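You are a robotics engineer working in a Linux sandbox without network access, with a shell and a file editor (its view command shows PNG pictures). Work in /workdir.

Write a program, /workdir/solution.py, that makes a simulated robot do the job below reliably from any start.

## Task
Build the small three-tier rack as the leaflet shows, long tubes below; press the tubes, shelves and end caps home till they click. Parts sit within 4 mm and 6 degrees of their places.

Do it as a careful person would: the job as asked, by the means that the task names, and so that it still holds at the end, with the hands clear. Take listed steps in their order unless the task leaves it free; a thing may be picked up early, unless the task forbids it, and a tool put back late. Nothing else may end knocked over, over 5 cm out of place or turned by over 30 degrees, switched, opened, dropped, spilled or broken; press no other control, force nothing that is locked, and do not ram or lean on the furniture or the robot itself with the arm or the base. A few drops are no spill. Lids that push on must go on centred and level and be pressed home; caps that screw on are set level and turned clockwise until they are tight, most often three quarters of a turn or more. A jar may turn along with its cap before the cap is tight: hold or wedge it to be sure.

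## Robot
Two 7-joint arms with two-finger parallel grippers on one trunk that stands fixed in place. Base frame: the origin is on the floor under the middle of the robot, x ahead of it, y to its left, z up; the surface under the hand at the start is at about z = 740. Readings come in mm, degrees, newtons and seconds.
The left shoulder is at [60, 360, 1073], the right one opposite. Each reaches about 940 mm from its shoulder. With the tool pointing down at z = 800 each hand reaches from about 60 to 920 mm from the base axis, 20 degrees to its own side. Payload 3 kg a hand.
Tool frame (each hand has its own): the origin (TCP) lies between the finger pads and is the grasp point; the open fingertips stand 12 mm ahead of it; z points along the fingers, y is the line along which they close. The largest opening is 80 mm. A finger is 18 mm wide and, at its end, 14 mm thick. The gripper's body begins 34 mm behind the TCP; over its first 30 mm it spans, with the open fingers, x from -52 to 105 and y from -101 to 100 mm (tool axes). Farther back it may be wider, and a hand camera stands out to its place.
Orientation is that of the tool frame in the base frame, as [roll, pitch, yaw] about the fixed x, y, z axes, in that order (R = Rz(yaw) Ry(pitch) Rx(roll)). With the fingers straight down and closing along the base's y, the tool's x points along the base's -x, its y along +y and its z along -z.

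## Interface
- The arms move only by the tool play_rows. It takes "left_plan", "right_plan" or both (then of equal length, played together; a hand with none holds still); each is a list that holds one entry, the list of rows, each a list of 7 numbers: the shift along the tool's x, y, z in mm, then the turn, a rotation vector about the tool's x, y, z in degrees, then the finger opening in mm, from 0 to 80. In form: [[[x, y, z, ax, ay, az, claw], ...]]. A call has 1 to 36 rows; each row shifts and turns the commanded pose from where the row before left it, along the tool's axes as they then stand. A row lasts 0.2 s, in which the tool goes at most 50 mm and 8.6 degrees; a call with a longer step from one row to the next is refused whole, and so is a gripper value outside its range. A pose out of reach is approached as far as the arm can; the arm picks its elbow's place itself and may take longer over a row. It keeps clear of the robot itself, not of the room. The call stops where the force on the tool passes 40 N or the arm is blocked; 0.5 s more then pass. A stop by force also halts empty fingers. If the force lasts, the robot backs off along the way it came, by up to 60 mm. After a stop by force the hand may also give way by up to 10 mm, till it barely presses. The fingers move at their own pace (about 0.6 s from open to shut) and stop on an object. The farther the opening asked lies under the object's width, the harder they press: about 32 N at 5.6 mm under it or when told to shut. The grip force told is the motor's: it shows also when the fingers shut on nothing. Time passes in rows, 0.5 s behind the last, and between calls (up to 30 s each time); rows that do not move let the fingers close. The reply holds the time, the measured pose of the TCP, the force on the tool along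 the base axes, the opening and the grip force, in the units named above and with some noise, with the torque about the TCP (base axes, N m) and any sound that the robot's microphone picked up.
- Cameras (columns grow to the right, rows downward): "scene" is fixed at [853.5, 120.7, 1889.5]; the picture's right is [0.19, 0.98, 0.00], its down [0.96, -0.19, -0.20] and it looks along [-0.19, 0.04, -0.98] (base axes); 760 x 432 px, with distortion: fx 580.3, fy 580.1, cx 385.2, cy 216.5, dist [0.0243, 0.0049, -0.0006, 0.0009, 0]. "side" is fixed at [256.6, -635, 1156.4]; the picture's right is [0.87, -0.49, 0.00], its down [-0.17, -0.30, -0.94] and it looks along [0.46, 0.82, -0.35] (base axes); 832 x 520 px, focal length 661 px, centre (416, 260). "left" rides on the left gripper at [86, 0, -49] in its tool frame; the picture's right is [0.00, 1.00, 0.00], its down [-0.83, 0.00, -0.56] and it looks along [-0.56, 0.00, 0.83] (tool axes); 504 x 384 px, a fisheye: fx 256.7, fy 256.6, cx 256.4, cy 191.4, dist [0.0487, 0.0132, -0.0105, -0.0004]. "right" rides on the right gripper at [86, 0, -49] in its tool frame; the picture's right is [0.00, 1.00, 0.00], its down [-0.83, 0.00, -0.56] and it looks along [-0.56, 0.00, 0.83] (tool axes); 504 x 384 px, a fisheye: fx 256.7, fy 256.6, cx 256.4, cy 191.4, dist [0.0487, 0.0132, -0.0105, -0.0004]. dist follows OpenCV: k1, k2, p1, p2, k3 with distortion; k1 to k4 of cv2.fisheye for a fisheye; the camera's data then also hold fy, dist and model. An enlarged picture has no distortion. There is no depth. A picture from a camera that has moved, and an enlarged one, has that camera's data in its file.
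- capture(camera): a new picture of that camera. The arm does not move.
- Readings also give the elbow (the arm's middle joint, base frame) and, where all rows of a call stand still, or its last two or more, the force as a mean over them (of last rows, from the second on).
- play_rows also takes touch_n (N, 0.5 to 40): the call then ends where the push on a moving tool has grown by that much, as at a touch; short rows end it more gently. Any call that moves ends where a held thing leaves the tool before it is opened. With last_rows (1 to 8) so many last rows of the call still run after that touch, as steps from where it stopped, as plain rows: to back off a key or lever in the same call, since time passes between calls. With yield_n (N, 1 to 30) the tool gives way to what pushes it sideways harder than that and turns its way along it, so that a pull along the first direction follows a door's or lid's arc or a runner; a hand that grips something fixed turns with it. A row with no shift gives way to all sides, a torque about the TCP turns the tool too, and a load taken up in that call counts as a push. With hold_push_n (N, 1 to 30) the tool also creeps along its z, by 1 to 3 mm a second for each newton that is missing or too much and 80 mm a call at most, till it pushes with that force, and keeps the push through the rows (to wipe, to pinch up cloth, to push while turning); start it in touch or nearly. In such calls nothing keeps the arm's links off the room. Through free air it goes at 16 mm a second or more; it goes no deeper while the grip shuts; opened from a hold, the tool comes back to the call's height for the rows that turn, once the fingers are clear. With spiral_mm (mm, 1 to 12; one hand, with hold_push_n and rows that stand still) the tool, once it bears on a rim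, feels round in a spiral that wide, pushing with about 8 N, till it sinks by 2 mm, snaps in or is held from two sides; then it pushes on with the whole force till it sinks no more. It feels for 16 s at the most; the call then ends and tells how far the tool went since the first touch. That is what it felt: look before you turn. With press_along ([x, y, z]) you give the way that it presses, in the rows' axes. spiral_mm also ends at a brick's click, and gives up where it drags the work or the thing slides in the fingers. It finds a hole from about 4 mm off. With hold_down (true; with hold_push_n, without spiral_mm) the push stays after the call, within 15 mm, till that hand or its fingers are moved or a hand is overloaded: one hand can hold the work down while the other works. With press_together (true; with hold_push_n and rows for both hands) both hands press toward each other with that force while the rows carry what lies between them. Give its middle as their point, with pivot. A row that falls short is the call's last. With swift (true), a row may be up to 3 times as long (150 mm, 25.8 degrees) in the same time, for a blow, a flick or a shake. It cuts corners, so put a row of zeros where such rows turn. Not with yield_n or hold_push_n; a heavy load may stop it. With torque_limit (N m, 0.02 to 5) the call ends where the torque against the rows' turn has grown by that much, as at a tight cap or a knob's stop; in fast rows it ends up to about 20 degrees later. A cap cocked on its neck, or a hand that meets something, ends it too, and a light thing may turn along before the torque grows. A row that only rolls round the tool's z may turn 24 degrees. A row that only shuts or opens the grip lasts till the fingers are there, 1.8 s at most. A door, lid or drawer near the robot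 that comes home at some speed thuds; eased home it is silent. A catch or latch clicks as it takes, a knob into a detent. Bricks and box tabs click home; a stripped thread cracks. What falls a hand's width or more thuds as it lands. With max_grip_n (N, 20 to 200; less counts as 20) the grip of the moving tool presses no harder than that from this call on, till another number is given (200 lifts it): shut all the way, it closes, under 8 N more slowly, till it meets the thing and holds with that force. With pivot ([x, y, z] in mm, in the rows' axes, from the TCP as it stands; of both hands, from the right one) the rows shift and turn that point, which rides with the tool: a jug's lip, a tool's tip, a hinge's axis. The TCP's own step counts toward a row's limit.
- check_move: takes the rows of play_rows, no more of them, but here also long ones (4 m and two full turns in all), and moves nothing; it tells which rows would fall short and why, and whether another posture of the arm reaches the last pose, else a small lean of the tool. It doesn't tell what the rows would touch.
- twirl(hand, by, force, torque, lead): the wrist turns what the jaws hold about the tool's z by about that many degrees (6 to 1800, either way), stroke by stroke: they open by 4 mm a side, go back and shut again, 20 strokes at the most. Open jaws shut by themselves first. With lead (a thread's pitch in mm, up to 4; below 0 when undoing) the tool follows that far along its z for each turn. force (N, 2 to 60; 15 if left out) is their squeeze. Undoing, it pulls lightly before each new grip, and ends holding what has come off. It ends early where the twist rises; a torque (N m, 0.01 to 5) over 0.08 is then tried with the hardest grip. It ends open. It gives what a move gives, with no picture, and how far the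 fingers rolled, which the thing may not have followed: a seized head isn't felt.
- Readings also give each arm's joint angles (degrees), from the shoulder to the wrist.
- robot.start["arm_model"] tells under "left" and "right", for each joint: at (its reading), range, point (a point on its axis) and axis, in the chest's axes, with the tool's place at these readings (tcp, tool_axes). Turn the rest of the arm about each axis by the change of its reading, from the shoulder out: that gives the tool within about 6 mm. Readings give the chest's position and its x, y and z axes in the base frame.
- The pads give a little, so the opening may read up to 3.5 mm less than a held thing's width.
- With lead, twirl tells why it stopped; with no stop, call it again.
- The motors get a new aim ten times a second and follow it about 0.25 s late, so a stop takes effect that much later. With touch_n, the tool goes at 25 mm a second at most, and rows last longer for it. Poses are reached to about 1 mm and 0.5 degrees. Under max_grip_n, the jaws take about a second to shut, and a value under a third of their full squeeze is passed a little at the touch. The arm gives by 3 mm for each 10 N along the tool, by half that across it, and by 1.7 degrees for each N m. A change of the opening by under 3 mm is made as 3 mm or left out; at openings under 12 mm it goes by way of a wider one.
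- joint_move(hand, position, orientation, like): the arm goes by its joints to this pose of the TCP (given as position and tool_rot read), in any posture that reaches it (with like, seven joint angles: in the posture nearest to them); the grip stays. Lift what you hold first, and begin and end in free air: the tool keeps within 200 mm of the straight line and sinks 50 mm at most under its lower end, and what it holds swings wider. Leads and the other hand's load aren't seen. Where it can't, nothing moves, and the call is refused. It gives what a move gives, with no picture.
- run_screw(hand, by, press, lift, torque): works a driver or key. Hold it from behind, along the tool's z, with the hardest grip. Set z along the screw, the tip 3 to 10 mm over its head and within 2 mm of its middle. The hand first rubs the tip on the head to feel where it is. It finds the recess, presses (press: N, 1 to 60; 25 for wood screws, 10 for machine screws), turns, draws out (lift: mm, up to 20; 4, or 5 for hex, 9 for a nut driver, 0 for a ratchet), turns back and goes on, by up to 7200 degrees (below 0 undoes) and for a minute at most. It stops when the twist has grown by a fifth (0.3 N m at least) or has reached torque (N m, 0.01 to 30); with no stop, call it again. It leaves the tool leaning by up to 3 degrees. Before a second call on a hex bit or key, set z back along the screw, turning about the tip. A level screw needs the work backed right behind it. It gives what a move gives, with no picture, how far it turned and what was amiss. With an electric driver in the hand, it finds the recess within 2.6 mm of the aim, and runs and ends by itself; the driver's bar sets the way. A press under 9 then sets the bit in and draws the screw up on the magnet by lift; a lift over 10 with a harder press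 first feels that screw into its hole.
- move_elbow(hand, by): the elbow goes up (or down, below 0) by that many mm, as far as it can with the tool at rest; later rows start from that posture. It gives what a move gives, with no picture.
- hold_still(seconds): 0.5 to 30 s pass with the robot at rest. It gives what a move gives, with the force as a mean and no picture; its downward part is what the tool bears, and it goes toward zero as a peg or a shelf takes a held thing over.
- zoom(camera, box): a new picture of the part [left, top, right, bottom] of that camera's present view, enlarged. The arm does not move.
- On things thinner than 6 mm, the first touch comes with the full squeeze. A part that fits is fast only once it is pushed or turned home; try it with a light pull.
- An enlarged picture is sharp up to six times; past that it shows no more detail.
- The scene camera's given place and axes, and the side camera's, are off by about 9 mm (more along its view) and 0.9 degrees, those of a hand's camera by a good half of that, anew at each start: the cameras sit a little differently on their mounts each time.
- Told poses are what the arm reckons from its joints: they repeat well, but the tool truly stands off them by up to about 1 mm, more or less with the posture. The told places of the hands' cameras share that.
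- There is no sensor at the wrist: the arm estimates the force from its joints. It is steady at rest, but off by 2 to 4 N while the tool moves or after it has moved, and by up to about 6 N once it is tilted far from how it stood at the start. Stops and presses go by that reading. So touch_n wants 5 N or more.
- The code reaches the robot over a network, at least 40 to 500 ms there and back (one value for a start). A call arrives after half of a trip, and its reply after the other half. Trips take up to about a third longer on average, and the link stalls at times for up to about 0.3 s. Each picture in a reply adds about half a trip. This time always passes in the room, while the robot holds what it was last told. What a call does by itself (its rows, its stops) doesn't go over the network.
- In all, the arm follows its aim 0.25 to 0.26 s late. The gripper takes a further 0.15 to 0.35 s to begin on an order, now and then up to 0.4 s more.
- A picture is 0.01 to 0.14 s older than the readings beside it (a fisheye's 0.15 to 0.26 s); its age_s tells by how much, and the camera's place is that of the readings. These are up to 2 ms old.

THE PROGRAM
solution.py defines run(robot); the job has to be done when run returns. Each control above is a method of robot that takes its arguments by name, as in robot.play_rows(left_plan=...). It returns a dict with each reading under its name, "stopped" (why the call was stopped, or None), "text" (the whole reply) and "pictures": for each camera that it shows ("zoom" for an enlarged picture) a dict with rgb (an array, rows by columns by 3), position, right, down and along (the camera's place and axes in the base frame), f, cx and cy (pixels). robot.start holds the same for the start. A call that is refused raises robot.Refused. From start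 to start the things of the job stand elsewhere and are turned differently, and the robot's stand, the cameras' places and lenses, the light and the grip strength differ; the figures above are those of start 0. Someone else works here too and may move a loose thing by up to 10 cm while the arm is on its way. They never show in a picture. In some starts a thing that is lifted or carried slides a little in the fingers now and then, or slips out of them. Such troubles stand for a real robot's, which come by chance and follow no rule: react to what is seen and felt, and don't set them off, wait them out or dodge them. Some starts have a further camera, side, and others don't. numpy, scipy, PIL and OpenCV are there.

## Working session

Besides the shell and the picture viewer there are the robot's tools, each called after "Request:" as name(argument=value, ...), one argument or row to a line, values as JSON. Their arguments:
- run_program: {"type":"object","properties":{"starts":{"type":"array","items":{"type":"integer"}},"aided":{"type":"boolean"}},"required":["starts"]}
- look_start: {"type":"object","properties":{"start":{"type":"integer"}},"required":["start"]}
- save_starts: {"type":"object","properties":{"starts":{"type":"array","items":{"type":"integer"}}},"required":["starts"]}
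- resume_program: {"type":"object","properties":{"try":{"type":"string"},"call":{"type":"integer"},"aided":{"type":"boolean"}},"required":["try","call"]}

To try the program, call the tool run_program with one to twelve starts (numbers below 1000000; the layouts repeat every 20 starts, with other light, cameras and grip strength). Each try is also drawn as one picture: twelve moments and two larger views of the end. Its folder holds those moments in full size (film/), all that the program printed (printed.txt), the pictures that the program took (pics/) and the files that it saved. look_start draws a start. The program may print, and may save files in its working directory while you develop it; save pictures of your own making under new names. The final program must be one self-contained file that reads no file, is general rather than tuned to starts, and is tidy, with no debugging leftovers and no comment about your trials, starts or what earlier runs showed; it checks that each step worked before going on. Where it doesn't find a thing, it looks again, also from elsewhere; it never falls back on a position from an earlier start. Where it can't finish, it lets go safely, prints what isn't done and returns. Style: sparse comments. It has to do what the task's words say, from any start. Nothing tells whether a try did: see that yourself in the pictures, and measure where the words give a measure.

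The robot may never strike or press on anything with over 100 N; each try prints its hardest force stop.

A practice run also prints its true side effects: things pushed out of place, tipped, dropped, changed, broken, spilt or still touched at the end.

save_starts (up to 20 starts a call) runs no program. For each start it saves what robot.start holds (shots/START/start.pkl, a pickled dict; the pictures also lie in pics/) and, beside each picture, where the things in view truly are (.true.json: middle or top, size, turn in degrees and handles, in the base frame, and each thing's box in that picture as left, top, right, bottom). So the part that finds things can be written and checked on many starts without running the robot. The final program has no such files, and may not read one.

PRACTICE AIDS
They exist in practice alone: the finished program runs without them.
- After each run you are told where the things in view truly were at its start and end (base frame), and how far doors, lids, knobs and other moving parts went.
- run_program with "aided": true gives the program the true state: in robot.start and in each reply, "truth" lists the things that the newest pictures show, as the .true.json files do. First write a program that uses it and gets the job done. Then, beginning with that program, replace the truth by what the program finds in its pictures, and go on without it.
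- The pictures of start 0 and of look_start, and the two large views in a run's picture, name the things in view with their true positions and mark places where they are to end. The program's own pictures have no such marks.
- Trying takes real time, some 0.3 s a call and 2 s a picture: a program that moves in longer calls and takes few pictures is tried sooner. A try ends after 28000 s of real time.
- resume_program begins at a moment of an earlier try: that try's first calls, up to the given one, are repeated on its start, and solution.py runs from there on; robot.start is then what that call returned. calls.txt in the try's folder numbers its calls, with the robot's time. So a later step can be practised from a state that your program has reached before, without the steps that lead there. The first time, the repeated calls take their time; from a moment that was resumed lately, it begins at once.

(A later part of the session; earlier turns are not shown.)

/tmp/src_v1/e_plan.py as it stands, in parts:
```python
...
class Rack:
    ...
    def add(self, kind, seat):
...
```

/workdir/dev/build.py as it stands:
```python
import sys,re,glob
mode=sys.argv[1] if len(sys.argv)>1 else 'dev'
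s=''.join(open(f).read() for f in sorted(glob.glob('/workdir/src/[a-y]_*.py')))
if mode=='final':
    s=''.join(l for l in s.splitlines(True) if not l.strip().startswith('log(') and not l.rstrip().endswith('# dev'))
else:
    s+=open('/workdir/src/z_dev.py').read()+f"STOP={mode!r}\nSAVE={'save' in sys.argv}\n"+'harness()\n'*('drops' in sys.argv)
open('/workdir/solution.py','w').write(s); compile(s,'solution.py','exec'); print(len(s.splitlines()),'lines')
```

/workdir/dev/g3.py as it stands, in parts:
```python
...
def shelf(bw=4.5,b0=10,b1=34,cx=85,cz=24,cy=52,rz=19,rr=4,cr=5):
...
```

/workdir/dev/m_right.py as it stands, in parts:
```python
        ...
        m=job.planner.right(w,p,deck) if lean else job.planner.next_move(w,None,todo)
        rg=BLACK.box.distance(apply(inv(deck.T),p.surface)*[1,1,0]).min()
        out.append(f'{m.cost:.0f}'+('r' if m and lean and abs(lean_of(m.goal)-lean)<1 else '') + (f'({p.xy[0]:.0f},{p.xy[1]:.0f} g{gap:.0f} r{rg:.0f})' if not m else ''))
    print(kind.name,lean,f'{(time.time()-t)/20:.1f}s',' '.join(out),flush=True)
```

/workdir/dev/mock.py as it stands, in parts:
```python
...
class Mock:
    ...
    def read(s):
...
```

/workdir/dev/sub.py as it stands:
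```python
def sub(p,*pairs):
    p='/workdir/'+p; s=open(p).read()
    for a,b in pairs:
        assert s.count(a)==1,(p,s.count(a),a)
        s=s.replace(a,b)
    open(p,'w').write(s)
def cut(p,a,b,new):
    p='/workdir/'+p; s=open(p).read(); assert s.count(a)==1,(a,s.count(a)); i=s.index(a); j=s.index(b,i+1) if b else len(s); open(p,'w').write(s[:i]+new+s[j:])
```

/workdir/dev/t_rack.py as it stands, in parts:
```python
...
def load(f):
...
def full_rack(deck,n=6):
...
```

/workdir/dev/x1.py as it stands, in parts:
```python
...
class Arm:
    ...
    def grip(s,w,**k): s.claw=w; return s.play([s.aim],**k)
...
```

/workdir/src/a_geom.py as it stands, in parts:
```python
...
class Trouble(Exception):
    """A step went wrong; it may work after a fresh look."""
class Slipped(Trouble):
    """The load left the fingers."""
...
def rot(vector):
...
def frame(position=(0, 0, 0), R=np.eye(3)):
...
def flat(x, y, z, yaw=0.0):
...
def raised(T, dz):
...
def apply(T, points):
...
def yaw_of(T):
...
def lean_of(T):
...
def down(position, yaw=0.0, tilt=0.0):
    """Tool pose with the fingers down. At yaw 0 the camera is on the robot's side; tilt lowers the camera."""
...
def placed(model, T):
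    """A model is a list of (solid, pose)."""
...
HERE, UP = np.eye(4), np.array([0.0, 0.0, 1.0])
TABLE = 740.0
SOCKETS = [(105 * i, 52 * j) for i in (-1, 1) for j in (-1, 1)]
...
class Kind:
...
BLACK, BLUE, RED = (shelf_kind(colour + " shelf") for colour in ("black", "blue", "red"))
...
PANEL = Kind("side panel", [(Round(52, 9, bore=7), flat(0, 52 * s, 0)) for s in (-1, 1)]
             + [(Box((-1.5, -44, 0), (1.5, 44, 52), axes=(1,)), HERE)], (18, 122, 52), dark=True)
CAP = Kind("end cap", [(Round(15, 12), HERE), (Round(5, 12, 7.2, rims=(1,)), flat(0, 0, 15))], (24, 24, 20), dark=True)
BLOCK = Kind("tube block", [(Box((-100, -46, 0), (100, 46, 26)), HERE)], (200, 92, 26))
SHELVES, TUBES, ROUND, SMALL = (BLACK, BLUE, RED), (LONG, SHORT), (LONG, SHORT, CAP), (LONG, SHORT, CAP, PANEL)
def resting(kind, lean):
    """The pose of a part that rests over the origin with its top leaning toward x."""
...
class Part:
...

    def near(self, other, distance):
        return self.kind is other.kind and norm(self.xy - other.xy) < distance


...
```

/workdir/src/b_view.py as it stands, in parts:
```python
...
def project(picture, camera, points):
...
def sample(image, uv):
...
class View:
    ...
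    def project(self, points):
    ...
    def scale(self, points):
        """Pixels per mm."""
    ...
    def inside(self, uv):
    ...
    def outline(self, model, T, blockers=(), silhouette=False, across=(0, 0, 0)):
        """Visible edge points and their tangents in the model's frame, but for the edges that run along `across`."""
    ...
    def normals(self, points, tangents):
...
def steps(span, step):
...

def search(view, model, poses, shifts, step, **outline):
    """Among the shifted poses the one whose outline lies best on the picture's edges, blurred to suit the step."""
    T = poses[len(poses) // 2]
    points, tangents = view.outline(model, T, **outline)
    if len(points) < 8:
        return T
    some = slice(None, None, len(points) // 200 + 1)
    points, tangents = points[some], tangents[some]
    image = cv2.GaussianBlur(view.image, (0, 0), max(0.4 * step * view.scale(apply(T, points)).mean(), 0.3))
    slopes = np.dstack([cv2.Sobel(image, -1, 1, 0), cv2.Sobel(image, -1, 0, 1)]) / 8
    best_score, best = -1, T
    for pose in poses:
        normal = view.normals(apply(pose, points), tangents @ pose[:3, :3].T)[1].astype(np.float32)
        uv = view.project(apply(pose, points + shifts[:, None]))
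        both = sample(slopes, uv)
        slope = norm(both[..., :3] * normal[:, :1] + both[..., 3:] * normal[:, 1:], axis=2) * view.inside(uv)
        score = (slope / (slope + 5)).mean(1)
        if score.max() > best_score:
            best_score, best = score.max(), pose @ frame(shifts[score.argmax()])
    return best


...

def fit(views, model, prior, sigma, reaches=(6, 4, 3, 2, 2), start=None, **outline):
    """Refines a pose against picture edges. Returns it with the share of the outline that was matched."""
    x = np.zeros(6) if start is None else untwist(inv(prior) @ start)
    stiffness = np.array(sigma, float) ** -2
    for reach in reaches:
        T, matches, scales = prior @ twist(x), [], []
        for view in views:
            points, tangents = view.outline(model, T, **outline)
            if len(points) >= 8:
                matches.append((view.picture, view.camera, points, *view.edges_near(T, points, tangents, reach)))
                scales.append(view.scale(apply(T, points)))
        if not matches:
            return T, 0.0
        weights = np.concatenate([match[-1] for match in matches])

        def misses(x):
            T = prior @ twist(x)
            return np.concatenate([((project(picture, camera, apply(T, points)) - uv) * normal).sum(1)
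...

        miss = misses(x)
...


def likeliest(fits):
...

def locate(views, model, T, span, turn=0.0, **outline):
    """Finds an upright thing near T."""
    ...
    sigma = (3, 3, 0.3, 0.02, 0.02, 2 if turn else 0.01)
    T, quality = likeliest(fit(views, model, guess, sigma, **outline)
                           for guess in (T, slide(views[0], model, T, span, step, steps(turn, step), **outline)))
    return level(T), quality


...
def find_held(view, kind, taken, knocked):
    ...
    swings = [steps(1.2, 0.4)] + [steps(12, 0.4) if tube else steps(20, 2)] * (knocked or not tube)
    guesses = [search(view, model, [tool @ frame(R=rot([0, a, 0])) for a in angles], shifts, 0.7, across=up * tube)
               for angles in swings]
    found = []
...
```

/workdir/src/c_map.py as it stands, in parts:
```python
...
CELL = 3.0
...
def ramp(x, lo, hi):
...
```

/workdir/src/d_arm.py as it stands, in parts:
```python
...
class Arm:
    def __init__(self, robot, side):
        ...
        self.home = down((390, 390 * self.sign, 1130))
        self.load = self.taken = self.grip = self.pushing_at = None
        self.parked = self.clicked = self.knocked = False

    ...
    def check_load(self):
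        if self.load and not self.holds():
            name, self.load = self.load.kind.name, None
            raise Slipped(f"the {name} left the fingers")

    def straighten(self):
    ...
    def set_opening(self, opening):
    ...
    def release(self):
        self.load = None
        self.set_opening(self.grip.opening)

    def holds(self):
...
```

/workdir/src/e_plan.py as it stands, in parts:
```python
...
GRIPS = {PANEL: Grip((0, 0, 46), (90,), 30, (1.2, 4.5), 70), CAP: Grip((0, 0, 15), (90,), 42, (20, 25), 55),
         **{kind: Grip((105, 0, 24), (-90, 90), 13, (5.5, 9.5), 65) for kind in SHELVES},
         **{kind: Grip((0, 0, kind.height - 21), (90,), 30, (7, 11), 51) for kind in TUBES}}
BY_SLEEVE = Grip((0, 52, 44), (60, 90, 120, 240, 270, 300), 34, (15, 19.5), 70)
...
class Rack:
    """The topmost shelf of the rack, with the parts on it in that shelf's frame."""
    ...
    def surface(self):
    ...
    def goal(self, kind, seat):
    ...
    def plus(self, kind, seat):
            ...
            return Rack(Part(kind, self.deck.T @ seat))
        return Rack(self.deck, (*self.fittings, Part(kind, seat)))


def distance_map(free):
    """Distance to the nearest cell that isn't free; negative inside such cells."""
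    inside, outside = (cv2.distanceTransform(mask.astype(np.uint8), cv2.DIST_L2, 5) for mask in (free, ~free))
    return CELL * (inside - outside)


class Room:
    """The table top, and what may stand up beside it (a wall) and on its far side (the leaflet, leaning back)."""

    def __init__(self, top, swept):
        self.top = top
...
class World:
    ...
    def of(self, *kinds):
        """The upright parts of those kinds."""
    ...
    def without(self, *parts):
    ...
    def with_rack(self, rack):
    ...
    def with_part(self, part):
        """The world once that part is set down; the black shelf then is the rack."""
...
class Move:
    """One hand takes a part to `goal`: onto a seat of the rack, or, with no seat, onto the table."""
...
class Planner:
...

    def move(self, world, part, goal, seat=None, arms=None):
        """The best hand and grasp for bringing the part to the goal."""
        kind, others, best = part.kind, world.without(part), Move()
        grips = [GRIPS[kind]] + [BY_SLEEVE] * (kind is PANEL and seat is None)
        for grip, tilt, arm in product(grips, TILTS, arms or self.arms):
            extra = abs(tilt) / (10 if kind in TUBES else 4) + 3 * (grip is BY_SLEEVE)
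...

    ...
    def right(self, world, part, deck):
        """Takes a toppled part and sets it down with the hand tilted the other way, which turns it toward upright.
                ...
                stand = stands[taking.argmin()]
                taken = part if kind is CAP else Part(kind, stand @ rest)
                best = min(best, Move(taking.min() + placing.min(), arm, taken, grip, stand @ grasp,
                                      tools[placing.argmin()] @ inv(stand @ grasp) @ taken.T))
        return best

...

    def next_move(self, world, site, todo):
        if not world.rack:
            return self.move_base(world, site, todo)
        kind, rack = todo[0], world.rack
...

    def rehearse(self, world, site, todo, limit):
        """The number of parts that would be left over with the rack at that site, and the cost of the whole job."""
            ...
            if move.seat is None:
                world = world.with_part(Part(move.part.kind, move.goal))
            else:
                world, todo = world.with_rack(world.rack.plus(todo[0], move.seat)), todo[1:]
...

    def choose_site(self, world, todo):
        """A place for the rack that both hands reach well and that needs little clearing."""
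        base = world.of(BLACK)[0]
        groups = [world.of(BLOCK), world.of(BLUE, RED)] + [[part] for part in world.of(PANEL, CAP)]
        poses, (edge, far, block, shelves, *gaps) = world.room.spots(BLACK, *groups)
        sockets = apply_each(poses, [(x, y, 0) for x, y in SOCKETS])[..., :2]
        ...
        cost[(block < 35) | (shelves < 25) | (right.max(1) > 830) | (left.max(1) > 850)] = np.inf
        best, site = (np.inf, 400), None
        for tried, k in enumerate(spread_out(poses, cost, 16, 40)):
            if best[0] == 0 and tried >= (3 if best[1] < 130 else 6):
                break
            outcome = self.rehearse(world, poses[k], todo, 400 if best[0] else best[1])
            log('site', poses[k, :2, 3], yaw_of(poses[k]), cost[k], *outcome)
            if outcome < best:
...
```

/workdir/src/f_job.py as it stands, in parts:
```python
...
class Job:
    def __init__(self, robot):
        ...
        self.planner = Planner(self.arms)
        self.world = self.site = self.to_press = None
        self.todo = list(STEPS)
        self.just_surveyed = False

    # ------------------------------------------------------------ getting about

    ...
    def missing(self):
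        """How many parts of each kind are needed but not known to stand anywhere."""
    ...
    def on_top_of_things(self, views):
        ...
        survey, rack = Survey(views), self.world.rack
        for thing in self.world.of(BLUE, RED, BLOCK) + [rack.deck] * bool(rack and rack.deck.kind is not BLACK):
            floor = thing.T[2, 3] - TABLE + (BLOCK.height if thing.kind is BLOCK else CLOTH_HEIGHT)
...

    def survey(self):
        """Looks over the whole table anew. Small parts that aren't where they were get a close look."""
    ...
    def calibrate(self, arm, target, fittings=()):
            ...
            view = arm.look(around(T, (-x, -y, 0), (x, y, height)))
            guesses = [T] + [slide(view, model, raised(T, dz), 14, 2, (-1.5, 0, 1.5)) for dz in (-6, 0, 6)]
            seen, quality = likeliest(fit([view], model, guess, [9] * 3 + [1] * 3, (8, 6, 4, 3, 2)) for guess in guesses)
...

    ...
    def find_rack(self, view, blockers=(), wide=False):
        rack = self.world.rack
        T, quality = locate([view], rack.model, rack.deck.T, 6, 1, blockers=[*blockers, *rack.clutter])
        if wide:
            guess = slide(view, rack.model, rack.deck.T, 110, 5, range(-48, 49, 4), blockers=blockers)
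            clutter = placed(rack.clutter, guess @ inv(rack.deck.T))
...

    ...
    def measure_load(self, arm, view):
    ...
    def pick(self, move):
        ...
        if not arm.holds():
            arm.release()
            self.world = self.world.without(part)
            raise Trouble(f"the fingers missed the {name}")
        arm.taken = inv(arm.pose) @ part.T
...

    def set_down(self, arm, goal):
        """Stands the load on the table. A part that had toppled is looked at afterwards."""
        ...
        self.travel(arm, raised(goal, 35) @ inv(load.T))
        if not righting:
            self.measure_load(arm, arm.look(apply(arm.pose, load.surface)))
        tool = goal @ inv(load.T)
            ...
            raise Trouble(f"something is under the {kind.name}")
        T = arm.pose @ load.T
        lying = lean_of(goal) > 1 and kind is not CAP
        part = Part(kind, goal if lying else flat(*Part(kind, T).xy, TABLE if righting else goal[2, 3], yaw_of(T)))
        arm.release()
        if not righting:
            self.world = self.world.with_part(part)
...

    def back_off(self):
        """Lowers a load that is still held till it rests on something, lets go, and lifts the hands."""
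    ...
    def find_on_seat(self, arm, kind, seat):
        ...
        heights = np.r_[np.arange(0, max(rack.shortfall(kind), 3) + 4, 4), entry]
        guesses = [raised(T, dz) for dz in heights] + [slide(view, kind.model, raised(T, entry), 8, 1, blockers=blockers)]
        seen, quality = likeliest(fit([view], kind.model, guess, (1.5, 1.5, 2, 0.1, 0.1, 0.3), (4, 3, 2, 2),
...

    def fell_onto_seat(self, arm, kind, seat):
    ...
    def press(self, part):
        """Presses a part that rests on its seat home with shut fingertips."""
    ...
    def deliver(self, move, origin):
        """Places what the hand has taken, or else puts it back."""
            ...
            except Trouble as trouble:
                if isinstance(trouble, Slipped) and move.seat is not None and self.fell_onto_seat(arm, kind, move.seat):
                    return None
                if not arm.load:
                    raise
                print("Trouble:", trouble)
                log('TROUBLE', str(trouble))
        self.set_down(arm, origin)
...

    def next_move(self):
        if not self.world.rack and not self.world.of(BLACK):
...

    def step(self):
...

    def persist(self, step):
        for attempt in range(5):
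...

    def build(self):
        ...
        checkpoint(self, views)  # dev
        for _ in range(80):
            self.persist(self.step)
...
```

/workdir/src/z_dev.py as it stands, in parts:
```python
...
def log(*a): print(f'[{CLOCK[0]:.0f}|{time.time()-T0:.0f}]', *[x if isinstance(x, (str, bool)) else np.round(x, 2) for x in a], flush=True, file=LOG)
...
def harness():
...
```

View /workdir/v/t.png

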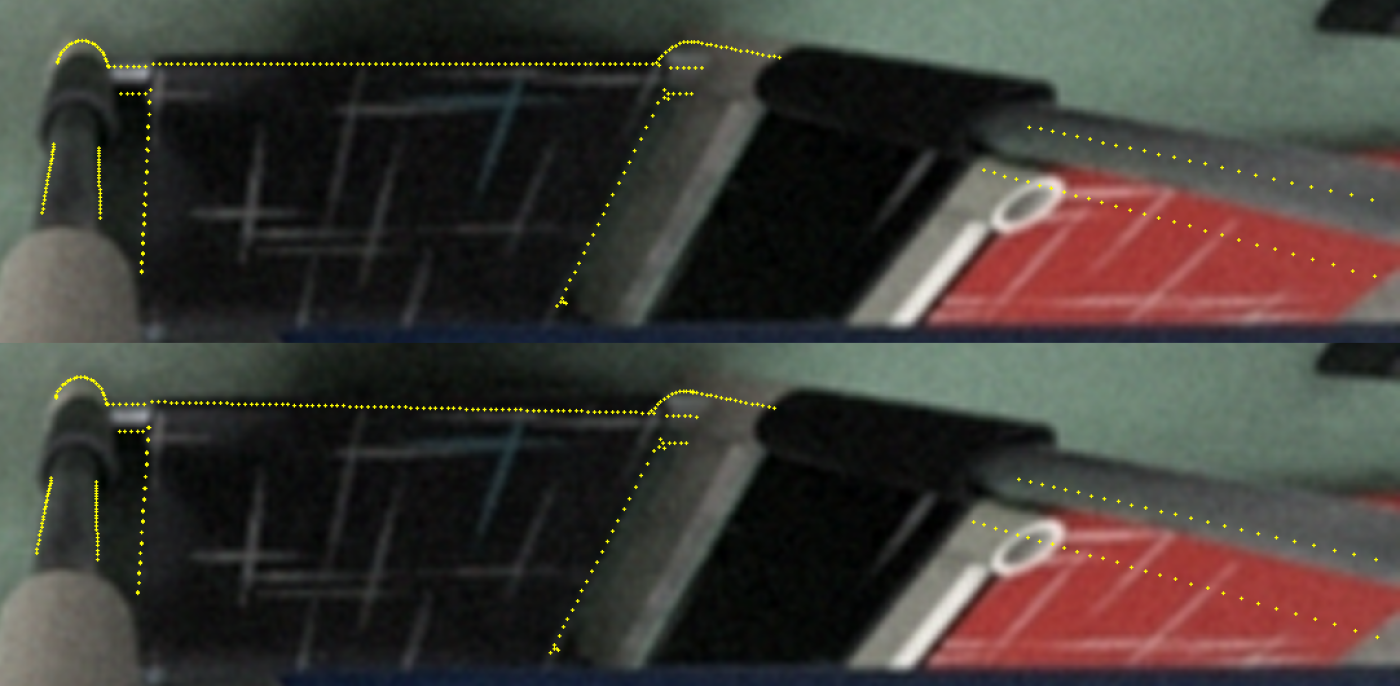

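```bash
cd /workdir; cat > dev/t_rack2.py <<'E'
__name__='x'; exec(open('/workdir/dev/t_rack.py').read())
rng=np.random.default_rng(0); items=[]
for d in sorted(glob.glob('/workdir/runs/029_*')+glob.glob('/workdir/runs/03[01]_*')):
    L=open(d+'/log.txt').read().splitlines(); seen=set()
    for i,l in enumerate(L):
        if l.endswith('_rack') and i>3 and 'held' in L[i-3] and 'shelf' in L[i-3]:
            k=BLUE if 'blue' in L[i-3] else RED
            if k not in seen: seen.add(k); items.append((d+'/'+l.split()[-1]+'.pkl',d+'/'+L[i-2].split()[-1]+'.pkl',k))
bad=0;n=0;t=0
for f,h,k in items:
    v,T=load(f); H=load(h)[1]; res=[]
    if 'start81' in f and k is BLUE: T=flat(595.25,.97,740,90.67)
    for j in range(6):
        P=T@flat(*rng.uniform(-4.5,4.5,2),0,rng.uniform(-1.3,1.3))
        rack=full_rack(Part(BLACK if k is BLUE else BLUE,P)); t0=time.time()
        Q,q=locate([v],rack.model,P,6,1,blockers=placed(k.model,H)+rack.clutter); t+=time.time()-t0
        res.append((np.abs(apply(Q,[(x,y,0) for x,y in SOCKETS])-apply(T,[(x,y,0) for x,y in SOCKETS])).max(),q))
    res=np.array(res); bad+=(res[:,0]>1.5).sum(); n+=6
    if res[:,0].max()>1.5: print(f[14:],res.T[0],res.T[1])
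print(bad,n,t/n)
E
python3 dev/t_rack2.py
```

```text
029_start62/o041_rack.pkl [0.61 3.44 1.43 1.66 5.38 5.78] [0.5  0.49 0.47 0.52 0.52 0.51]
029_start62/o067_rack.pkl [7.15 0.19 3.72 2.89 7.21 0.92] [0.39 0.43 0.43 0.39 0.32 0.43]
029_start63/o047_rack.pkl [1.43 0.69 2.32 1.33 3.29 3.6 ] [0.46 0.44 0.47 0.48 0.45 0.42]
029_start63/o073_rack.pkl [ 3.16  1.85  0.97  1.58 10.03  5.2 ] [0.44 0.47 0.48 0.46 0.25 0.44]
029_start64/o041_rack.pkl [2.24 1.77 3.42 1.6  1.73 4.69] [0.45 0.44 0.43 0.43 0.45 0.43]
029_start64/o072_rack.pkl [5.5  2.09 2.09 4.85 5.21 3.45] [0.32 0.3  0.39 0.39 0.33 0.38]
029_start65/o085_rack.pkl [2.6  8.11 9.84 6.31 7.01 1.06] [0.45 0.41 0.44 0.44 0.44 0.45]
029_start65/o111_rack.pkl [6.74 0.48 1.42 0.37 5.45 7.61] [0.41 0.4  0.39 0.37 0.39 0.31]
029_start66/o046_rack.pkl [4.66 2.74 1.92 4.68 4.47 2.61] [0.47 0.54 0.49 0.5  0.51 0.49]
029_start66/o070_rack.pkl [0.71 2.09 5.5  6.7  5.84 0.37] [0.38 0.38 0.41 0.29 0.36 0.33]
029_start67/o045_rack.pkl [0.8  3.07 4.21 1.65 4.42 4.64] [0.41 0.42 0.42 0.42 0.39 0.39]
029_start67/o069_rack.pkl [ 2.18  4.25  4.54  1.84  3.27 11.36] [0.3  0.29 0.31 0.29 0.3  0.36]
029_start69/o048_rack.pkl [2.22 2.04 0.43 1.77 1.12 2.54] [0.58 0.56 0.54 0.56 0.57 0.55]
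029_start69/o072_rack.pkl [5.82 1.1  6.47 2.23 6.89 1.44] [0.37 0.47 0.39 0.5  0.5  0.47]
029_start70/o053_rack.pkl [7.27 6.17 0.89 6.71 2.49 5.95] [0.43 0.42 0.43 0.42 0.4  0.42]
029_start70/o083_rack.pkl [0.95 1.37 1.58 2.19 1.11 3.63] [0.49 0.39 0.46 0.42 0.44 0.47]
029_start71/o048_rack.pkl [9.83 2.57 3.38 1.56 7.79 1.84] [0.28 0.46 0.48 0.43 0.45 0.44]
029_start72/o050_rack.pkl [0.49 9.13 0.26 6.29 3.98 7.58] [0.33 0.28 0.37 0.34 0.32 0.34]
029_start72/o074_rack.pkl [8.18 4.17 3.69 2.22 8.06 3.07] [0.47 0.46 0.46 0.41 0.46 0.45]
029_start74/o070_rack.pkl [1.61 2.21 1.54 0.82 1.28 4.48] [0.42 0.44 0.4  0.42 0.41 0.39]
029_start74/o096_rack.pkl [1.79 2.81 1.58 3.03 1.96 2.97] [0.48 0.45 0.51 0.52 0.51 0.48]
029_start75/o045_rack.pkl [0.99 5.71 1.26 3.98 0.89 0.98] [0.42 0.39 0.42 0.39 0.41 0.43]
029_start75/o069_rack.pkl [6.1  2.46 6.88 5.47 0.52 2.54] [0.36 0.38 0.41 0.33 0.36 0.3 ]
030_start60/o047_rack.pkl [1.55 2.04 1.55 1.14 1.38 1.38] [0.54 0.57 0.61 0.62 0.56 0.57]
109 216 0.15245675599133526
```

```bash
cd /workdir; grep -n "SAVE" /tmp/src_029/z_dev.py | cut -c1-250; grep -B4 -A2 'o041_rack' runs/029_start62/log.txt | cut -c1-150;  grep -B4 -A2 'o047_rack' runs/030_start60/log.txt | cut -c1-150; diff <(sed -n '/def align/,/def insert/p' /tmp/src_029/f_job.py) <(sed -n '/def align/,/def insert/p' src/f_job.py)
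```

```text
20:    if SAVE: pickle.dump((view.picture, view.tool, view.error.copy(), view.gripper[1][0].lo[1], [T for _, T in items]), open(f'o{COUNT[0]:03d}_{tag}.pkl', 'wb'))
[409|504]    straight left [ 24.2   7.1  21.6 129.7  -4.8  43.8   4.7] 5.3 [ 0.28  0.57  0.01 -0.    0.    0.  ]
[412|509] held blue shelf 0.88 [ 0.07 -0.29 -0.54 -0.18  0.34  0.16] or 0.89 [-0.23 -0.47  0.92  0.2   1.34  0.39]
[412|509]    pic o040_held
[412|509]    true T[0.4 0.  0.1] tilt 0/0.4 dyaw -0
[412|509]    pic o041_rack
[412|509] rack 0.81 [507.78  54.14 740.01] 45.75 [ 0.03 -1.51  0.01]
[412|509] align [ 0.17  0.88 24.1   0.24 -0.38  0.42]
[484|606]    .. left [542.4 -85.1 946.8] [ 1.29 -0.39  3.06 -0.2  -0.1   0.33] [0.7 1.5 0.6] 7.6   
[486|609] held blue shelf 0.64 [ 0.18 -0.87  1.02 -0.07  0.14  0.44]
[486|609]    pic o046_held
[486|609]    true T[-0.9  1.1 -1.1] tilt 0/0.1 dyaw 0
[486|609]    pic o047_rack
[486|609] rack 0.54 [544.79  19.54 739.99] -90.13 [ 0.88 -0.74 -0.01]
[486|609] align [ 0.41  0.66 22.94  0.04 -0.07  0.06]
```

```bash
cd /workdir; diff <(sed -n '1,/^def solve_mounting/p' /tmp/src_029/b_view.py) <(sed -n '1,/^def solve_mounting/p' src/b_view.py) | cut -c1-170 | grep '^<'; diff <(sed -n '/^class Rack/,/def surface/p' /tmp/src_029/e_plan.py) <(sed -n '/^class Rack/,/def surface/p' src/e_plan.py); grep -h '\] rack ' runs/029_start62/log.txt | awk '{printf "%s ",$3}'; echo;  grep -h '\] rack ' runs/030_start60/log.txt | awk '{printf "%s ",$3}'; echo; grep -h '\] rack ' runs/029_start65/log.txt | awk '{printf "%s ",$3}'; echo;  grep -h '\] rack ' runs/030_start65/log.txt | awk '{printf "%s ",$3}'
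```

```text
< def gripper_boxes(opening):
<     boxes = [Box((-36, -102, -125), (36, 102, -34))]
<     for s in (-1, 1):
<         boxes += [Box((-10, s * half, -12), (10, s * (half + 15), 12)),
<                   Box((-12, s * (half + 2), -36), (12, s * (half + 28), -10))]
<     return boxes
<         self.gripper = [(box, tool) for box in gripper_boxes(opening)]
<     def outline(self, model, T, blockers=(), silhouette=False):
<         """Visible edge points and their tangents, in the model's frame."""
<         keep = self.inside(self.project(apply(T, points)))
<         keep &= ~hidden([*self.gripper, *blockers], apply(T, points), eye, 1.5)
< def lattice(span, step):
<     """Shifts in the plane z = 0."""
<     steps = np.arange(-span, span + 0.01, step)
<     return np.array(list(product(steps, steps, [0])))
<         world = apply(pose, points)
<         normal = view.normals(world, tangents @ pose[:3, :3].T)[1].astype(np.float32)
<         uv = view.project(world + shifts[:, None])
<             best_score, best = score.max(), frame(shifts[score.argmax()]) @ pose
<     return search(view, model, [T @ flat(0, 0, 0, turn) for turn in turns], lattice(span, step), step, **outline)
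<     turns = np.arange(-turn, turn + 0.01, step) if turn else (0,)
<                            for guess in (T, slide(views[0], model, T, span, step, turns, **outline)))
7c7
<         return [solid for part in self.fittings if part.kind in kinds for solid in part.model]
---
>         return models(part for part in self.fittings if part.kind in kinds)
0.85 0.86 0.87 0.88 0.78 0.82 0.81 0.82 0.8 0.85 0.62 0.82 0.75 0.78 0.82 0.82 0.58 0.66 0.6 0.92 0.66 0.81 0.72 
0.84 0.66 0.82 0.83 0.73 0.79 0.7 0.54 0.92 0.71 0.76 0.8 0.77 0.68 0.83 0.58 0.8 0.61 0.79 0.77 
0.8 0.8 0.82 0.81 0.78 0.81 0.81 0.79 0.66 0.84 0.84 0.81 0.82 0.82 0.82 0.7 0.84 0.82 0.86 0.81 0.78 0.79 0.83 0.8 0.81 0.64 0.79 0.7 0.76 0.78 0.91 0.85 0.8 0.82 0.7 0.8 0.77 0.85 0.69 0.72 0.79 
0.89 0.78 0.86 0.7 0.86 0.7 0.75 0.77 0.89 0.84 0.79 0.79 0.85 0.78 0.73 0.77 0.79 0.82 0.83 0.85 
```

```bash
cd /workdir; cat > /tmp/t.py <<'E'
__name__='x'; exec(open('/workdir/dev/t_rack.py').read())
d='/workdir/runs/029_start62/'
v,T=load(d+'o041_rack.pkl'); _,H=load(d+'o040_held.pkl'); print(pickle.load(open(d+'o040_held.pkl','rb'))[3:], v.tool)
rack=full_rack(Part(BLACK,T)); bl=placed(BLUE.model,H)+rack.clutter
print(fit([v],rack.model,T,[.01]*6,(2,),blockers=bl)[1])
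z=2; im=cv2.resize(np.ascontiguousarray(v.picture['rgb'][:,:,::-1]),None,fx=z,fy=z,interpolation=cv2.INTER_CUBIC)
pts,t=v.outline(rack.model,T,blockers=bl)
for u in (v.project(apply(T,pts))+.5)*z-.5: cv2.circle(im,(int(u[0]),int(u[1])),1,(0,255,255),-1)
cv2.imwrite('/workdir/v/t.png',im[200:800])
E
python3 /tmp/t.py
```

```text
(np.float64(-18.9), [array([[ -0.72,   0.7 ,   0.01, 434.54],
       [  0.7 ,   0.72,   0.01, -21.06],
       [  0.01,   0.01,  -1.  , 921.74],
       [  0.  ,   0.  ,   0.  ,   1.  ]])]) [[ -0.72   0.69   0.01 434.8 ]
 [  0.69   0.72   0.01 -20.9 ]
 [  0.     0.01  -1.   921.2 ]
 [  0.     0.     0.     1.  ]]
0.48617440462112427
```

View /workdir/v/t.png

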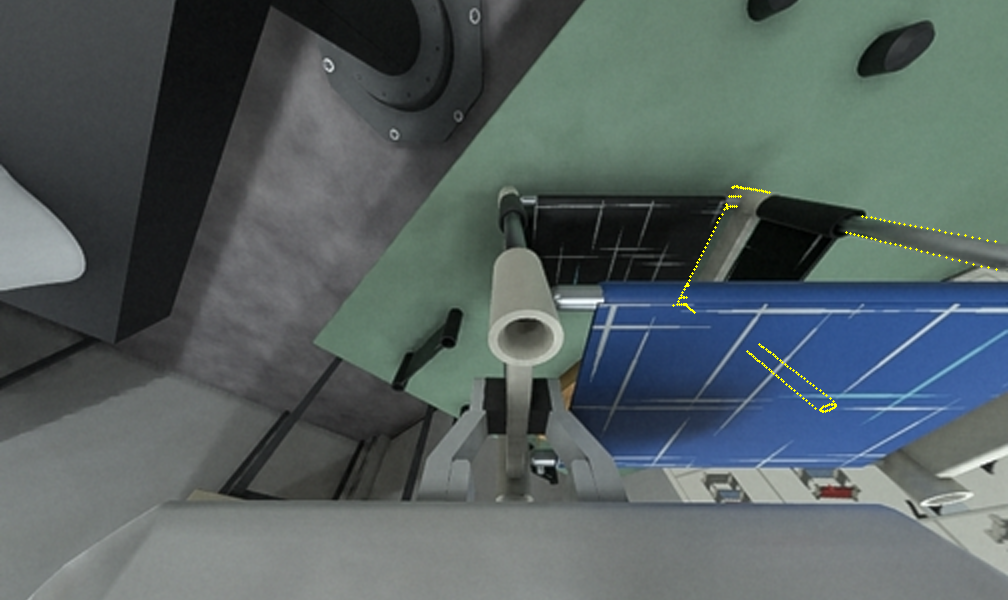

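```bash
cd /workdir; sed -i "s|    if 'start81' in f|    if '029_' in f: H=flat(*T[:2,3],v.tool[2,3]-24,yaw_of(T))\n    if 'start81' in f|" dev/t_rack2.py; python3 dev/t_rack2.py
python3 - <<'E'
exec(open('/workdir/dev/sub.py').read())
cut('src/b_view.py',"def search(","def fit(",'''def search(view, model, poses, shifts, step, count=1, **outline):
    """The few distinct shifted poses whose outlines lie best on the picture's edges, blurred to suit the step."""
    T = poses[len(poses) // 2]
    points, tangents = view.outline(model, T, **outline)
    if len(points) < 8:
        return [T]
    some = slice(None, None, len(points) // 200 + 1)
    points, tangents = points[some], tangents[some]
    image = cv2.GaussianBlur(view.image, (0, 0), max(0.4 * step * view.scale(apply(T, points)).mean(), 0.3))
    slopes = np.dstack([cv2.Sobel(image, -1, 1, 0), cv2.Sobel(image, -1, 0, 1)]) / 8
    scores = np.zeros((len(shifts), len(poses)))
    for k, pose in enumerate(poses):
        normal = view.normals(apply(pose, points), tangents @ pose[:3, :3].T)[1].astype(np.float32)
        uv = view.project(apply(pose, points + shifts[:, None]))
        both = sample(slopes, uv)
        slope = norm(both[..., :3] * normal[:, :1] + both[..., 3:] * normal[:, 1:], axis=2) * view.inside(uv)
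        scores[:, k] = (slope / (slope + 5)).mean(1)
    best = []
    for _ in range(count):
        shift, k = np.unravel_index(scores.argmax(), scores.shape)
        best.append(poses[k] @ frame(shifts[shift]))
        scores[norm(shifts - shifts[shift], axis=1) < 3.1 * step] = 0
    return best


def slide(view, model, T, span, step, turns=(0,), count=1, **outline):
    shifts = np.array(list(product(steps(span, step), steps(span, step), [0])))
    return search(view, model, [T @ flat(0, 0, 0, turn) for turn in turns], shifts, step, count, **outline)


''')
sub('src/b_view.py',('''    T, quality = likeliest(fit(views, model, guess, sigma, **outline)
                           for guess in (T, slide(views[0], model, T, span, step, steps(turn, step), **outline)))
''','''    guesses = [T] + slide(views[0], model, T, span, step, steps(turn, step), count, **outline)
    T, quality = likeliest(fit(views, model, guess, sigma, **outline) for guess in guesses)
'''),("def locate(views, model, T, span, turn=0.0, **outline):","def locate(views, model, T, span, turn=0.0, count=1, **outline):"),
('''    guesses = [search(view, model, [tool @ frame(R=rot([0, a, 0])) for a in angles], shifts, 0.7, across=up * tube)
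''','''    guesses = [search(view, model, [tool @ frame(R=rot([0, a, 0])) for a in angles], shifts, 0.7, across=up * tube)[0]
'''))
sub('src/f_job.py',("guesses = [T] + [slide(view, model, raised(T, dz), 14, 2, (-1.5, 0, 1.5)) for dz in (-6, 0, 6)]","guesses = [T] + [slide(view, model, raised(T, dz), 14, 2, (-1.5, 0, 1.5))[0] for dz in (-6, 0, 6)]"),
("guesses = [raised(T, dz) for dz in heights] + [slide(view, kind.model, raised(T, entry), 8, 1, blockers=blockers)]","guesses = [raised(T, dz) for dz in heights] + slide(view, kind.model, raised(T, entry), 8, 1, blockers=blockers)"),
("guess = slide(view, rack.model, rack.deck.T, 110, 5, range(-48, 49, 4), blockers=blockers)","guess = slide(view, rack.model, rack.deck.T, 110, 5, range(-48, 49, 4), blockers=blockers)[0]"),
("locate([view], rack.model, rack.deck.T, 6, 1, blockers","locate([view], rack.model, rack.deck.T, 6, 2, 4, blockers"),
("for thing in self.world.of(BLUE, RED, BLOCK) + [rack.deck] * bool(rack and rack.deck.kind is not BLACK):","for thing in self.world.of(BLUE, RED, BLOCK) + ([rack.deck] if rack and rack.deck.kind is not BLACK else []):"))
E
sed -i 's/P,6,1,blockers/P,6,2,4,blockers/' dev/t_rack2.py; python3 dev/t_rack2.py
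```

```text
029_start72/o050_rack.pkl [0.51 8.04 0.1  0.63 0.56 0.54] [0.64 0.53 0.6  0.64 0.64 0.7 ]
030_start60/o047_rack.pkl [1.55 2.04 1.55 1.14 1.38 1.38] [0.54 0.57 0.61 0.62 0.56 0.57]
4 216 0.15235480886918526
030_start60/o047_rack.pkl [1.31 2.01 2.02 1.14 1.35 1.55] [0.56 0.57 0.61 0.62 0.56 0.59]
3 216 0.3436222948409893
```

```bash
cd /workdir; python3 - <<'E'
exec(open('dev/sub.py').read())
sub('src/e_plan.py',('''        return Rack(self.deck, (*self.fittings, Part(kind, seat)))
''','''        return Rack(self.deck, (*self.fittings, Part(kind, seat)))

    def moved_to(self, T):
        return Rack(Part(self.deck.kind, flat(*T[:2, 3], self.deck.T[2, 3], yaw_of(T))), self.fittings)

    def as_load(self):
        """The whole rack as one part, and its grips: the top of a tube, or else an end bar of the top shelf."""
        rise, posts = self.deck.T[2, 3] - TABLE, [part for part in self.fittings if part.kind in TUBES]
        grips = [replace(GRIPS[part.kind], spot=(*part.xy, rise + self.post_top - 11), yaws=(-90, 90), hover=60)
                 for part in posts] or [replace(GRIPS[BLACK], spot=np.add(GRIPS[BLACK].spot, rise * UP))]
        size = (*BLACK.size[:2], self.surface[:, 2].max() - TABLE)
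        return Part(Kind("rack", placed(self.model, raised(HERE, rise)), size), raised(self.deck.T, -rise)), grips
'''),
('''    def move(self, world, part, goal, seat=None, arms=None):''','''    def move(self, world, part, goal, seat=None, arms=None, grips=None):'''),
('''        grips = [GRIPS[kind]] + [BY_SLEEVE] * (kind is PANEL and seat is None)
''','''        grips = grips or [GRIPS[kind]] + [BY_SLEEVE] * (kind is PANEL and seat is None)
'''),
('''    def next_move(self, world, site, todo):
        if not world.rack:
''','''    def shift_rack(self, world, todo):
        whole, grips = world.rack.as_load()
        return self.move(world.with_rack(None), whole, self.choose_site(world, todo), grips=grips)

    def next_move(self, world, site, todo):
        for part in world.parts:
            move = part.lean and self.right(world, part, world.rack.deck if world.rack else Part(BLACK, site))
            if move:
                return move
        if not world.rack:
'''),
('''                taken = part if kind is CAP else Part(kind, stand @ rest)
                best = min(best, Move(taking.min() + placing.min(), arm, taken, grip, stand @ grasp,
                                      tools[placing.argmin()] @ inv(stand @ grasp) @ taken.T))
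''','''                best = min(best, Move(taking.min() + placing.min(), arm, part, grip, stand @ grasp,
                                      tools[placing.argmin()] @ inv(stand @ grasp) @ part.T))
'''),
('''                world = world.with_part(Part(move.part.kind, move.goal))
''','''                world = world.with_part(Part(move.part.kind, move.goal).at_rest(TABLE))
'''),
('''        base = world.of(BLACK)[0]
        groups = [world.of(BLOCK), world.of(BLUE, RED)] + [[part] for part in world.of(PANEL, CAP)]
''','''        base = world.rack.deck if world.rack else world.of(BLACK)[0]
        loose = [part for part in world.parts if part.kind in (PANEL, CAP) or part.lean]
        groups = [world.of(BLOCK), world.of(BLUE, RED)] + [[part] for part in loose]
'''),
('''        best, site = (np.inf, 400), None
''','''        if world.rack:
            cost += sum(np.where(gap < 30, np.inf, 3 * ramp(gap, 130, 30)) for gap in gaps)
        best, site = (np.inf, 400), None
'''),
('''            outcome = self.rehearse(world, poses[k], todo, 400 if best[0] else best[1])
''','''            there = world.with_rack(world.rack and world.rack.moved_to(poses[k]))
            outcome = self.rehearse(there, poses[k], todo, 400 if best[0] else best[1])
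'''))
sub('src/a_geom.py',('''    def near(self, other, distance):''','''    def at_rest(self, floor):
        """The part as it is likely to stand or lie once let go; all but a cap look the same upside down."""
        axis = self.T[:3, 2] * (1 if self.kind is CAP or self.T[2, 2] > 0 else -1)
        if axis[2] > 0.7:
            return Part(self.kind, flat(*self.xy, floor, yaw_of(self.T)))
        return Part(self.kind, flat(*self.xy, floor, np.degrees(np.arctan2(axis[1], axis[0]))) @ resting(self.kind, 90))

    def near(self, other, distance):'''))
sub('src/d_arm.py',('''            name, self.load = self.load.kind.name, None
            raise Slipped(f"the {name} left the fingers")
''','''            self.unload()
            raise Slipped(f"the {self.let_go.kind.name} left the fingers")

    def unload(self):
        self.let_go, self.load = Part(self.load.kind, self.pose @ self.load.T), None
'''),
('''        self.load = None
        self.set_opening(self.grip.opening)
''','''        self.unload()
        self.set_opening(self.grip.opening)
'''),
("self.load = self.taken = self.grip = self.pushing_at = None","self.load = self.taken = self.let_go = self.grip = self.pushing_at = None"))
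sub('src/f_job.py',('''            arm.release()
            self.world = self.world.without(part)
''','''            arm.set_opening(grip.opening)
            self.world = self.world.without(part)
'''),
('''        if not righting:
            self.measure_load(''','''        if kind in GRIPS and not righting:
            self.measure_load('''),
('''        T = arm.pose @ load.T
        lying = lean_of(goal) > 1 and kind is not CAP
        part = Part(kind, goal if lying else flat(*Part(kind, T).xy, TABLE if righting else goal[2, 3], yaw_of(T)))
        arm.release()
''','''        arm.release()
        part = arm.let_go.at_rest(TABLE if righting else goal[2, 3])
'''),
('''        self.world = self.site = self.to_press = None
''','''        self.world = self.site = self.to_press = self.dropped = None
'''),
('''                if isinstance(trouble, Slipped) and move.seat is not None and self.fell_onto_seat(arm, kind, move.seat):
                    return None
                if not arm.load:
                    raise
''','''                if isinstance(trouble, Slipped) and move.seat is not None and self.fell_onto_seat(arm, kind, move.seat):
                    return None
                if not arm.load:
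                    self.dropped = arm.let_go.at_rest(TABLE)
                    raise
'''))
cut('src/f_job.py',"    def next_move(self):","    def persist(",'''    def shift_rack(self):
        """Carries the whole rack away from a part that fell too near it to be seen or taken."""
        world = self.world
        hiding = self.dropped and self.dropped.kind in self.missing()
        move = self.planner.shift_rack(world.with_part(self.dropped) if hiding else world, self.todo)
        if not move:
            raise Trouble("the rack can't be moved")
        self.shifts += 1
        self.world, move.arm.let_go = World(world.room, world.parts + [move.part]), move.part
        try:
            self.pick(move)
            self.set_down(move.arm, move.goal)
        finally:
            self.back_off()
            self.world = world.with_rack(world.rack.moved_to(move.arm.let_go.T))
        self.survey()

    def step(self):
        if self.to_press:
            return self.press(self.to_press)
        if not self.world.rack and not self.world.of(BLACK):
            raise Trouble("no black shelf in sight")
        if not self.world.rack and (self.site is None or self.just_surveyed):
            self.site = self.planner.choose_site(self.world, self.todo)
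        move = self.planner.next_move(self.world, self.site, self.todo)
        if move:
            self.pick(move)
            return self.deliver(move, move.part.T)
        if self.world.rack and self.just_surveyed and self.shifts < 2:
            return self.shift_rack()
        raise Trouble(f"no {(self.todo[0] if self.world.rack else BLACK).name} that can be placed")

''')
sub('src/f_job.py',("        self.just_surveyed = False\n\n    # ----","        self.just_surveyed, self.shifts = False, 0\n\n    # ----"),("for _ in range(80):","for _ in range(60):"))
open('src/z_dev.py','a').write('''
def shifter():
    _step, at = Job.step, [[14, 13], [7, 6], [4, 3, 2]]
    rng = np.random.default_rng(); at = [int(rng.choice(a)) for a in at]
    def step(self):
        if len(self.todo) in at and not self.to_press:
            at.remove(len(self.todo)); self.just_surveyed = True; log('SHIFT', len(self.todo)); return self.shift_rack()
        return _step(self)
    Job.step = step
''')
sub('dev/build.py',("+'harness()","+'shifter()\\n'*('shifts' in sys.argv)+'harness()"))
E
python3 - <<'E'
s=open('/workdir/dev/m_right.py').read()
s=s.replace("        rg=BLACK","        sh=''\n        if not m:\n            try: m2=job.planner.shift_rack(w,todo); sh=f' S{m2.cost:.0f}'+(f':{norm(m2.goal[:2,3]-deck.xy):.0f}mm left{job.planner.rehearse(w.with_rack(w.rack.moved_to(m2.goal)),None,todo,400)[0]}/{len(todo)}' if m2 else '')\n            except Trouble as e: sh=str(e)\n        rg=BLACK").replace("r{rg:.0f})'","r{rg:.0f}{sh})'")
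open('/workdir/dev/m_right.py','w').write(s)
E
OMP_NUM_THREADS=1 python3 dev/m_right.py
```

```text
side panel 90 1.1s 19r inf(684,-53 g40 r40no place for the rack) 14r 25r 10r 8 8 9 inf(702,81 g42 r42 S0:72mm left4/6) 9 9 12r 5 10r 8 9 13r 16r 12r 11r
end cap 90 1.3s 26r 7 27r 22r 18r 9r 9r inf(751,156 g133 r133 S0:123mm left2/3) 9r inf(530,167 g11 r11 S0:110mm left2/3) 8 35r 3 9r 9r 4 inf(685,143 g89 r89 S0:112mm left2/3) 25r 7 9r
end cap 134 3.7s 5 29r inf(463,-125 g16 r16 S0:91mm left2/3) 3 10r 8 17r inf(634,144 g20 r20 S0:123mm left2/3) 17r inf(671,-30 g64 r80 S0:162mm left2/3) 9r 9r 23r 12r inf(649,-144 g10 r65 S0:87mm left2/3) 10r 4 inf(460,-70 g13 r13 S1:99mm left2/3) inf(748,48 g95 r133 S0:180mm left2/3) inf(623,-87 g5 r5 S0:173mm left2/3)
end cap 180 1.5s 5 6 6 inf(690,-76 g57 r95 S0:133mm left2/3) 11 10 inf(680,-69 g23 r102 S0:133mm left2/3) 3 5 6 5 3 4 3 3 3 2 inf(461,149 g13 r13 S0:198mm left2/3) 2 11r
long tube 90 0.9s 9r 11r 11r 10r inf(542,-161 g44 r44 S0:199mm left15/16) 11r 11r inf(480,-142 g32 r32 S0:112mm left15/16) 10r 7 inf(659,6 g6 r6 S0:167mm left15/16) 12r 6 10r inf(407,-62 g17 r17 S0:54mm left15/16) 13r 18r 11r 11r 11r
short tube 90 1.0s 7 inf(549,196 g22 r28 S0:175mm left8/9) 4 7 5 6 10r 11r inf(714,-1 g70 r76 S0:216mm left8/9) 9r 11r inf(627,388 g17 r209 S0:73mm left9/9) inf(722,-73 g11 r68 S0:35mm left9/9) 9r inf(481,-144 g22 r22 S0:62mm left8/9) 9r 9r 10r 10r 15r
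end cap 0 3.0s 1 1 14 inf(759,59 g71 r144 S0:182mm left2/3) 17 1 1 0 15 0 10 0 5 4 0 inf(710,31 g63 r63 S0:98mm left2/3) 1 1 1 inf(666,-10 g70 r70 S0:216mm left2/3)
side panel 0 0.2s 7 3 18 2 1 4 1 2 2 2 2 3 2 5 4 5 1 10 4 2<string>:982: RuntimeWarning: overflow encountered in multiply
```

```bash
cd /workdir; python3 - <<'E'
exec(open('dev/sub.py').read())
sub('src/e_plan.py',("    return CELL * (inside - outside)\n","    return CELL * np.clip(inside - outside, -500, 500)\n"))
sub('dev/build.py',("+'shifter()","+'(shifter if np.random.default_rng().random()<.35 else harness)()\\n'*('both' in sys.argv)+'shifter()"))
E
OMP_NUM_THREADS=1 timeout 300 python3 dev/mock.py 40 41 42 43 2>&1 | cut -c1-150; python3 dev/build.py dev save both
```

```text
start40 ok 17/22s rows 1606 asides 3 unreach 0 wall 8 eL~1 blaL~2 sidL~S5 eL~3 lL5/30 lR6/15 lR4/20 lR4/25 sidR3 sidL3 bluL0 sL2/15 sR4 sR2/8 sR8/25 s
start42 ok 15/21s rows 1702 asides 4 unreach 0 wall 34 sidL~4 eR~3 blaL~0 sidL~S19/15 lL0 lR1 lR1 lR0 sidL3 sidR5 bluL0 sL0 sL1 sR1 sR0 sidL2 sidR3 rL
start41 ok 47/54s rows 1862 asides 6 unreach 1 wall 43 sidR~3 eR~3 eL~4 eL~4 blaL~0 sidR~S10 eL~7 lR3/8 lR4/15 lR4/20 lR4/25 sidR3 sidL5 bluL3 sR2 sR1
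start43 ok 18/24s rows 1752 asides 5 unreach 0 wall 34 sidL~1 sidL~4 sidR~3 eL~6 blaL~0 eL~2 lR2/8 lR3/8 lR3/15 lR3/20 sidL3 sidR3 bluL1 sR1 sR1 sR1 s
1926 lines
```

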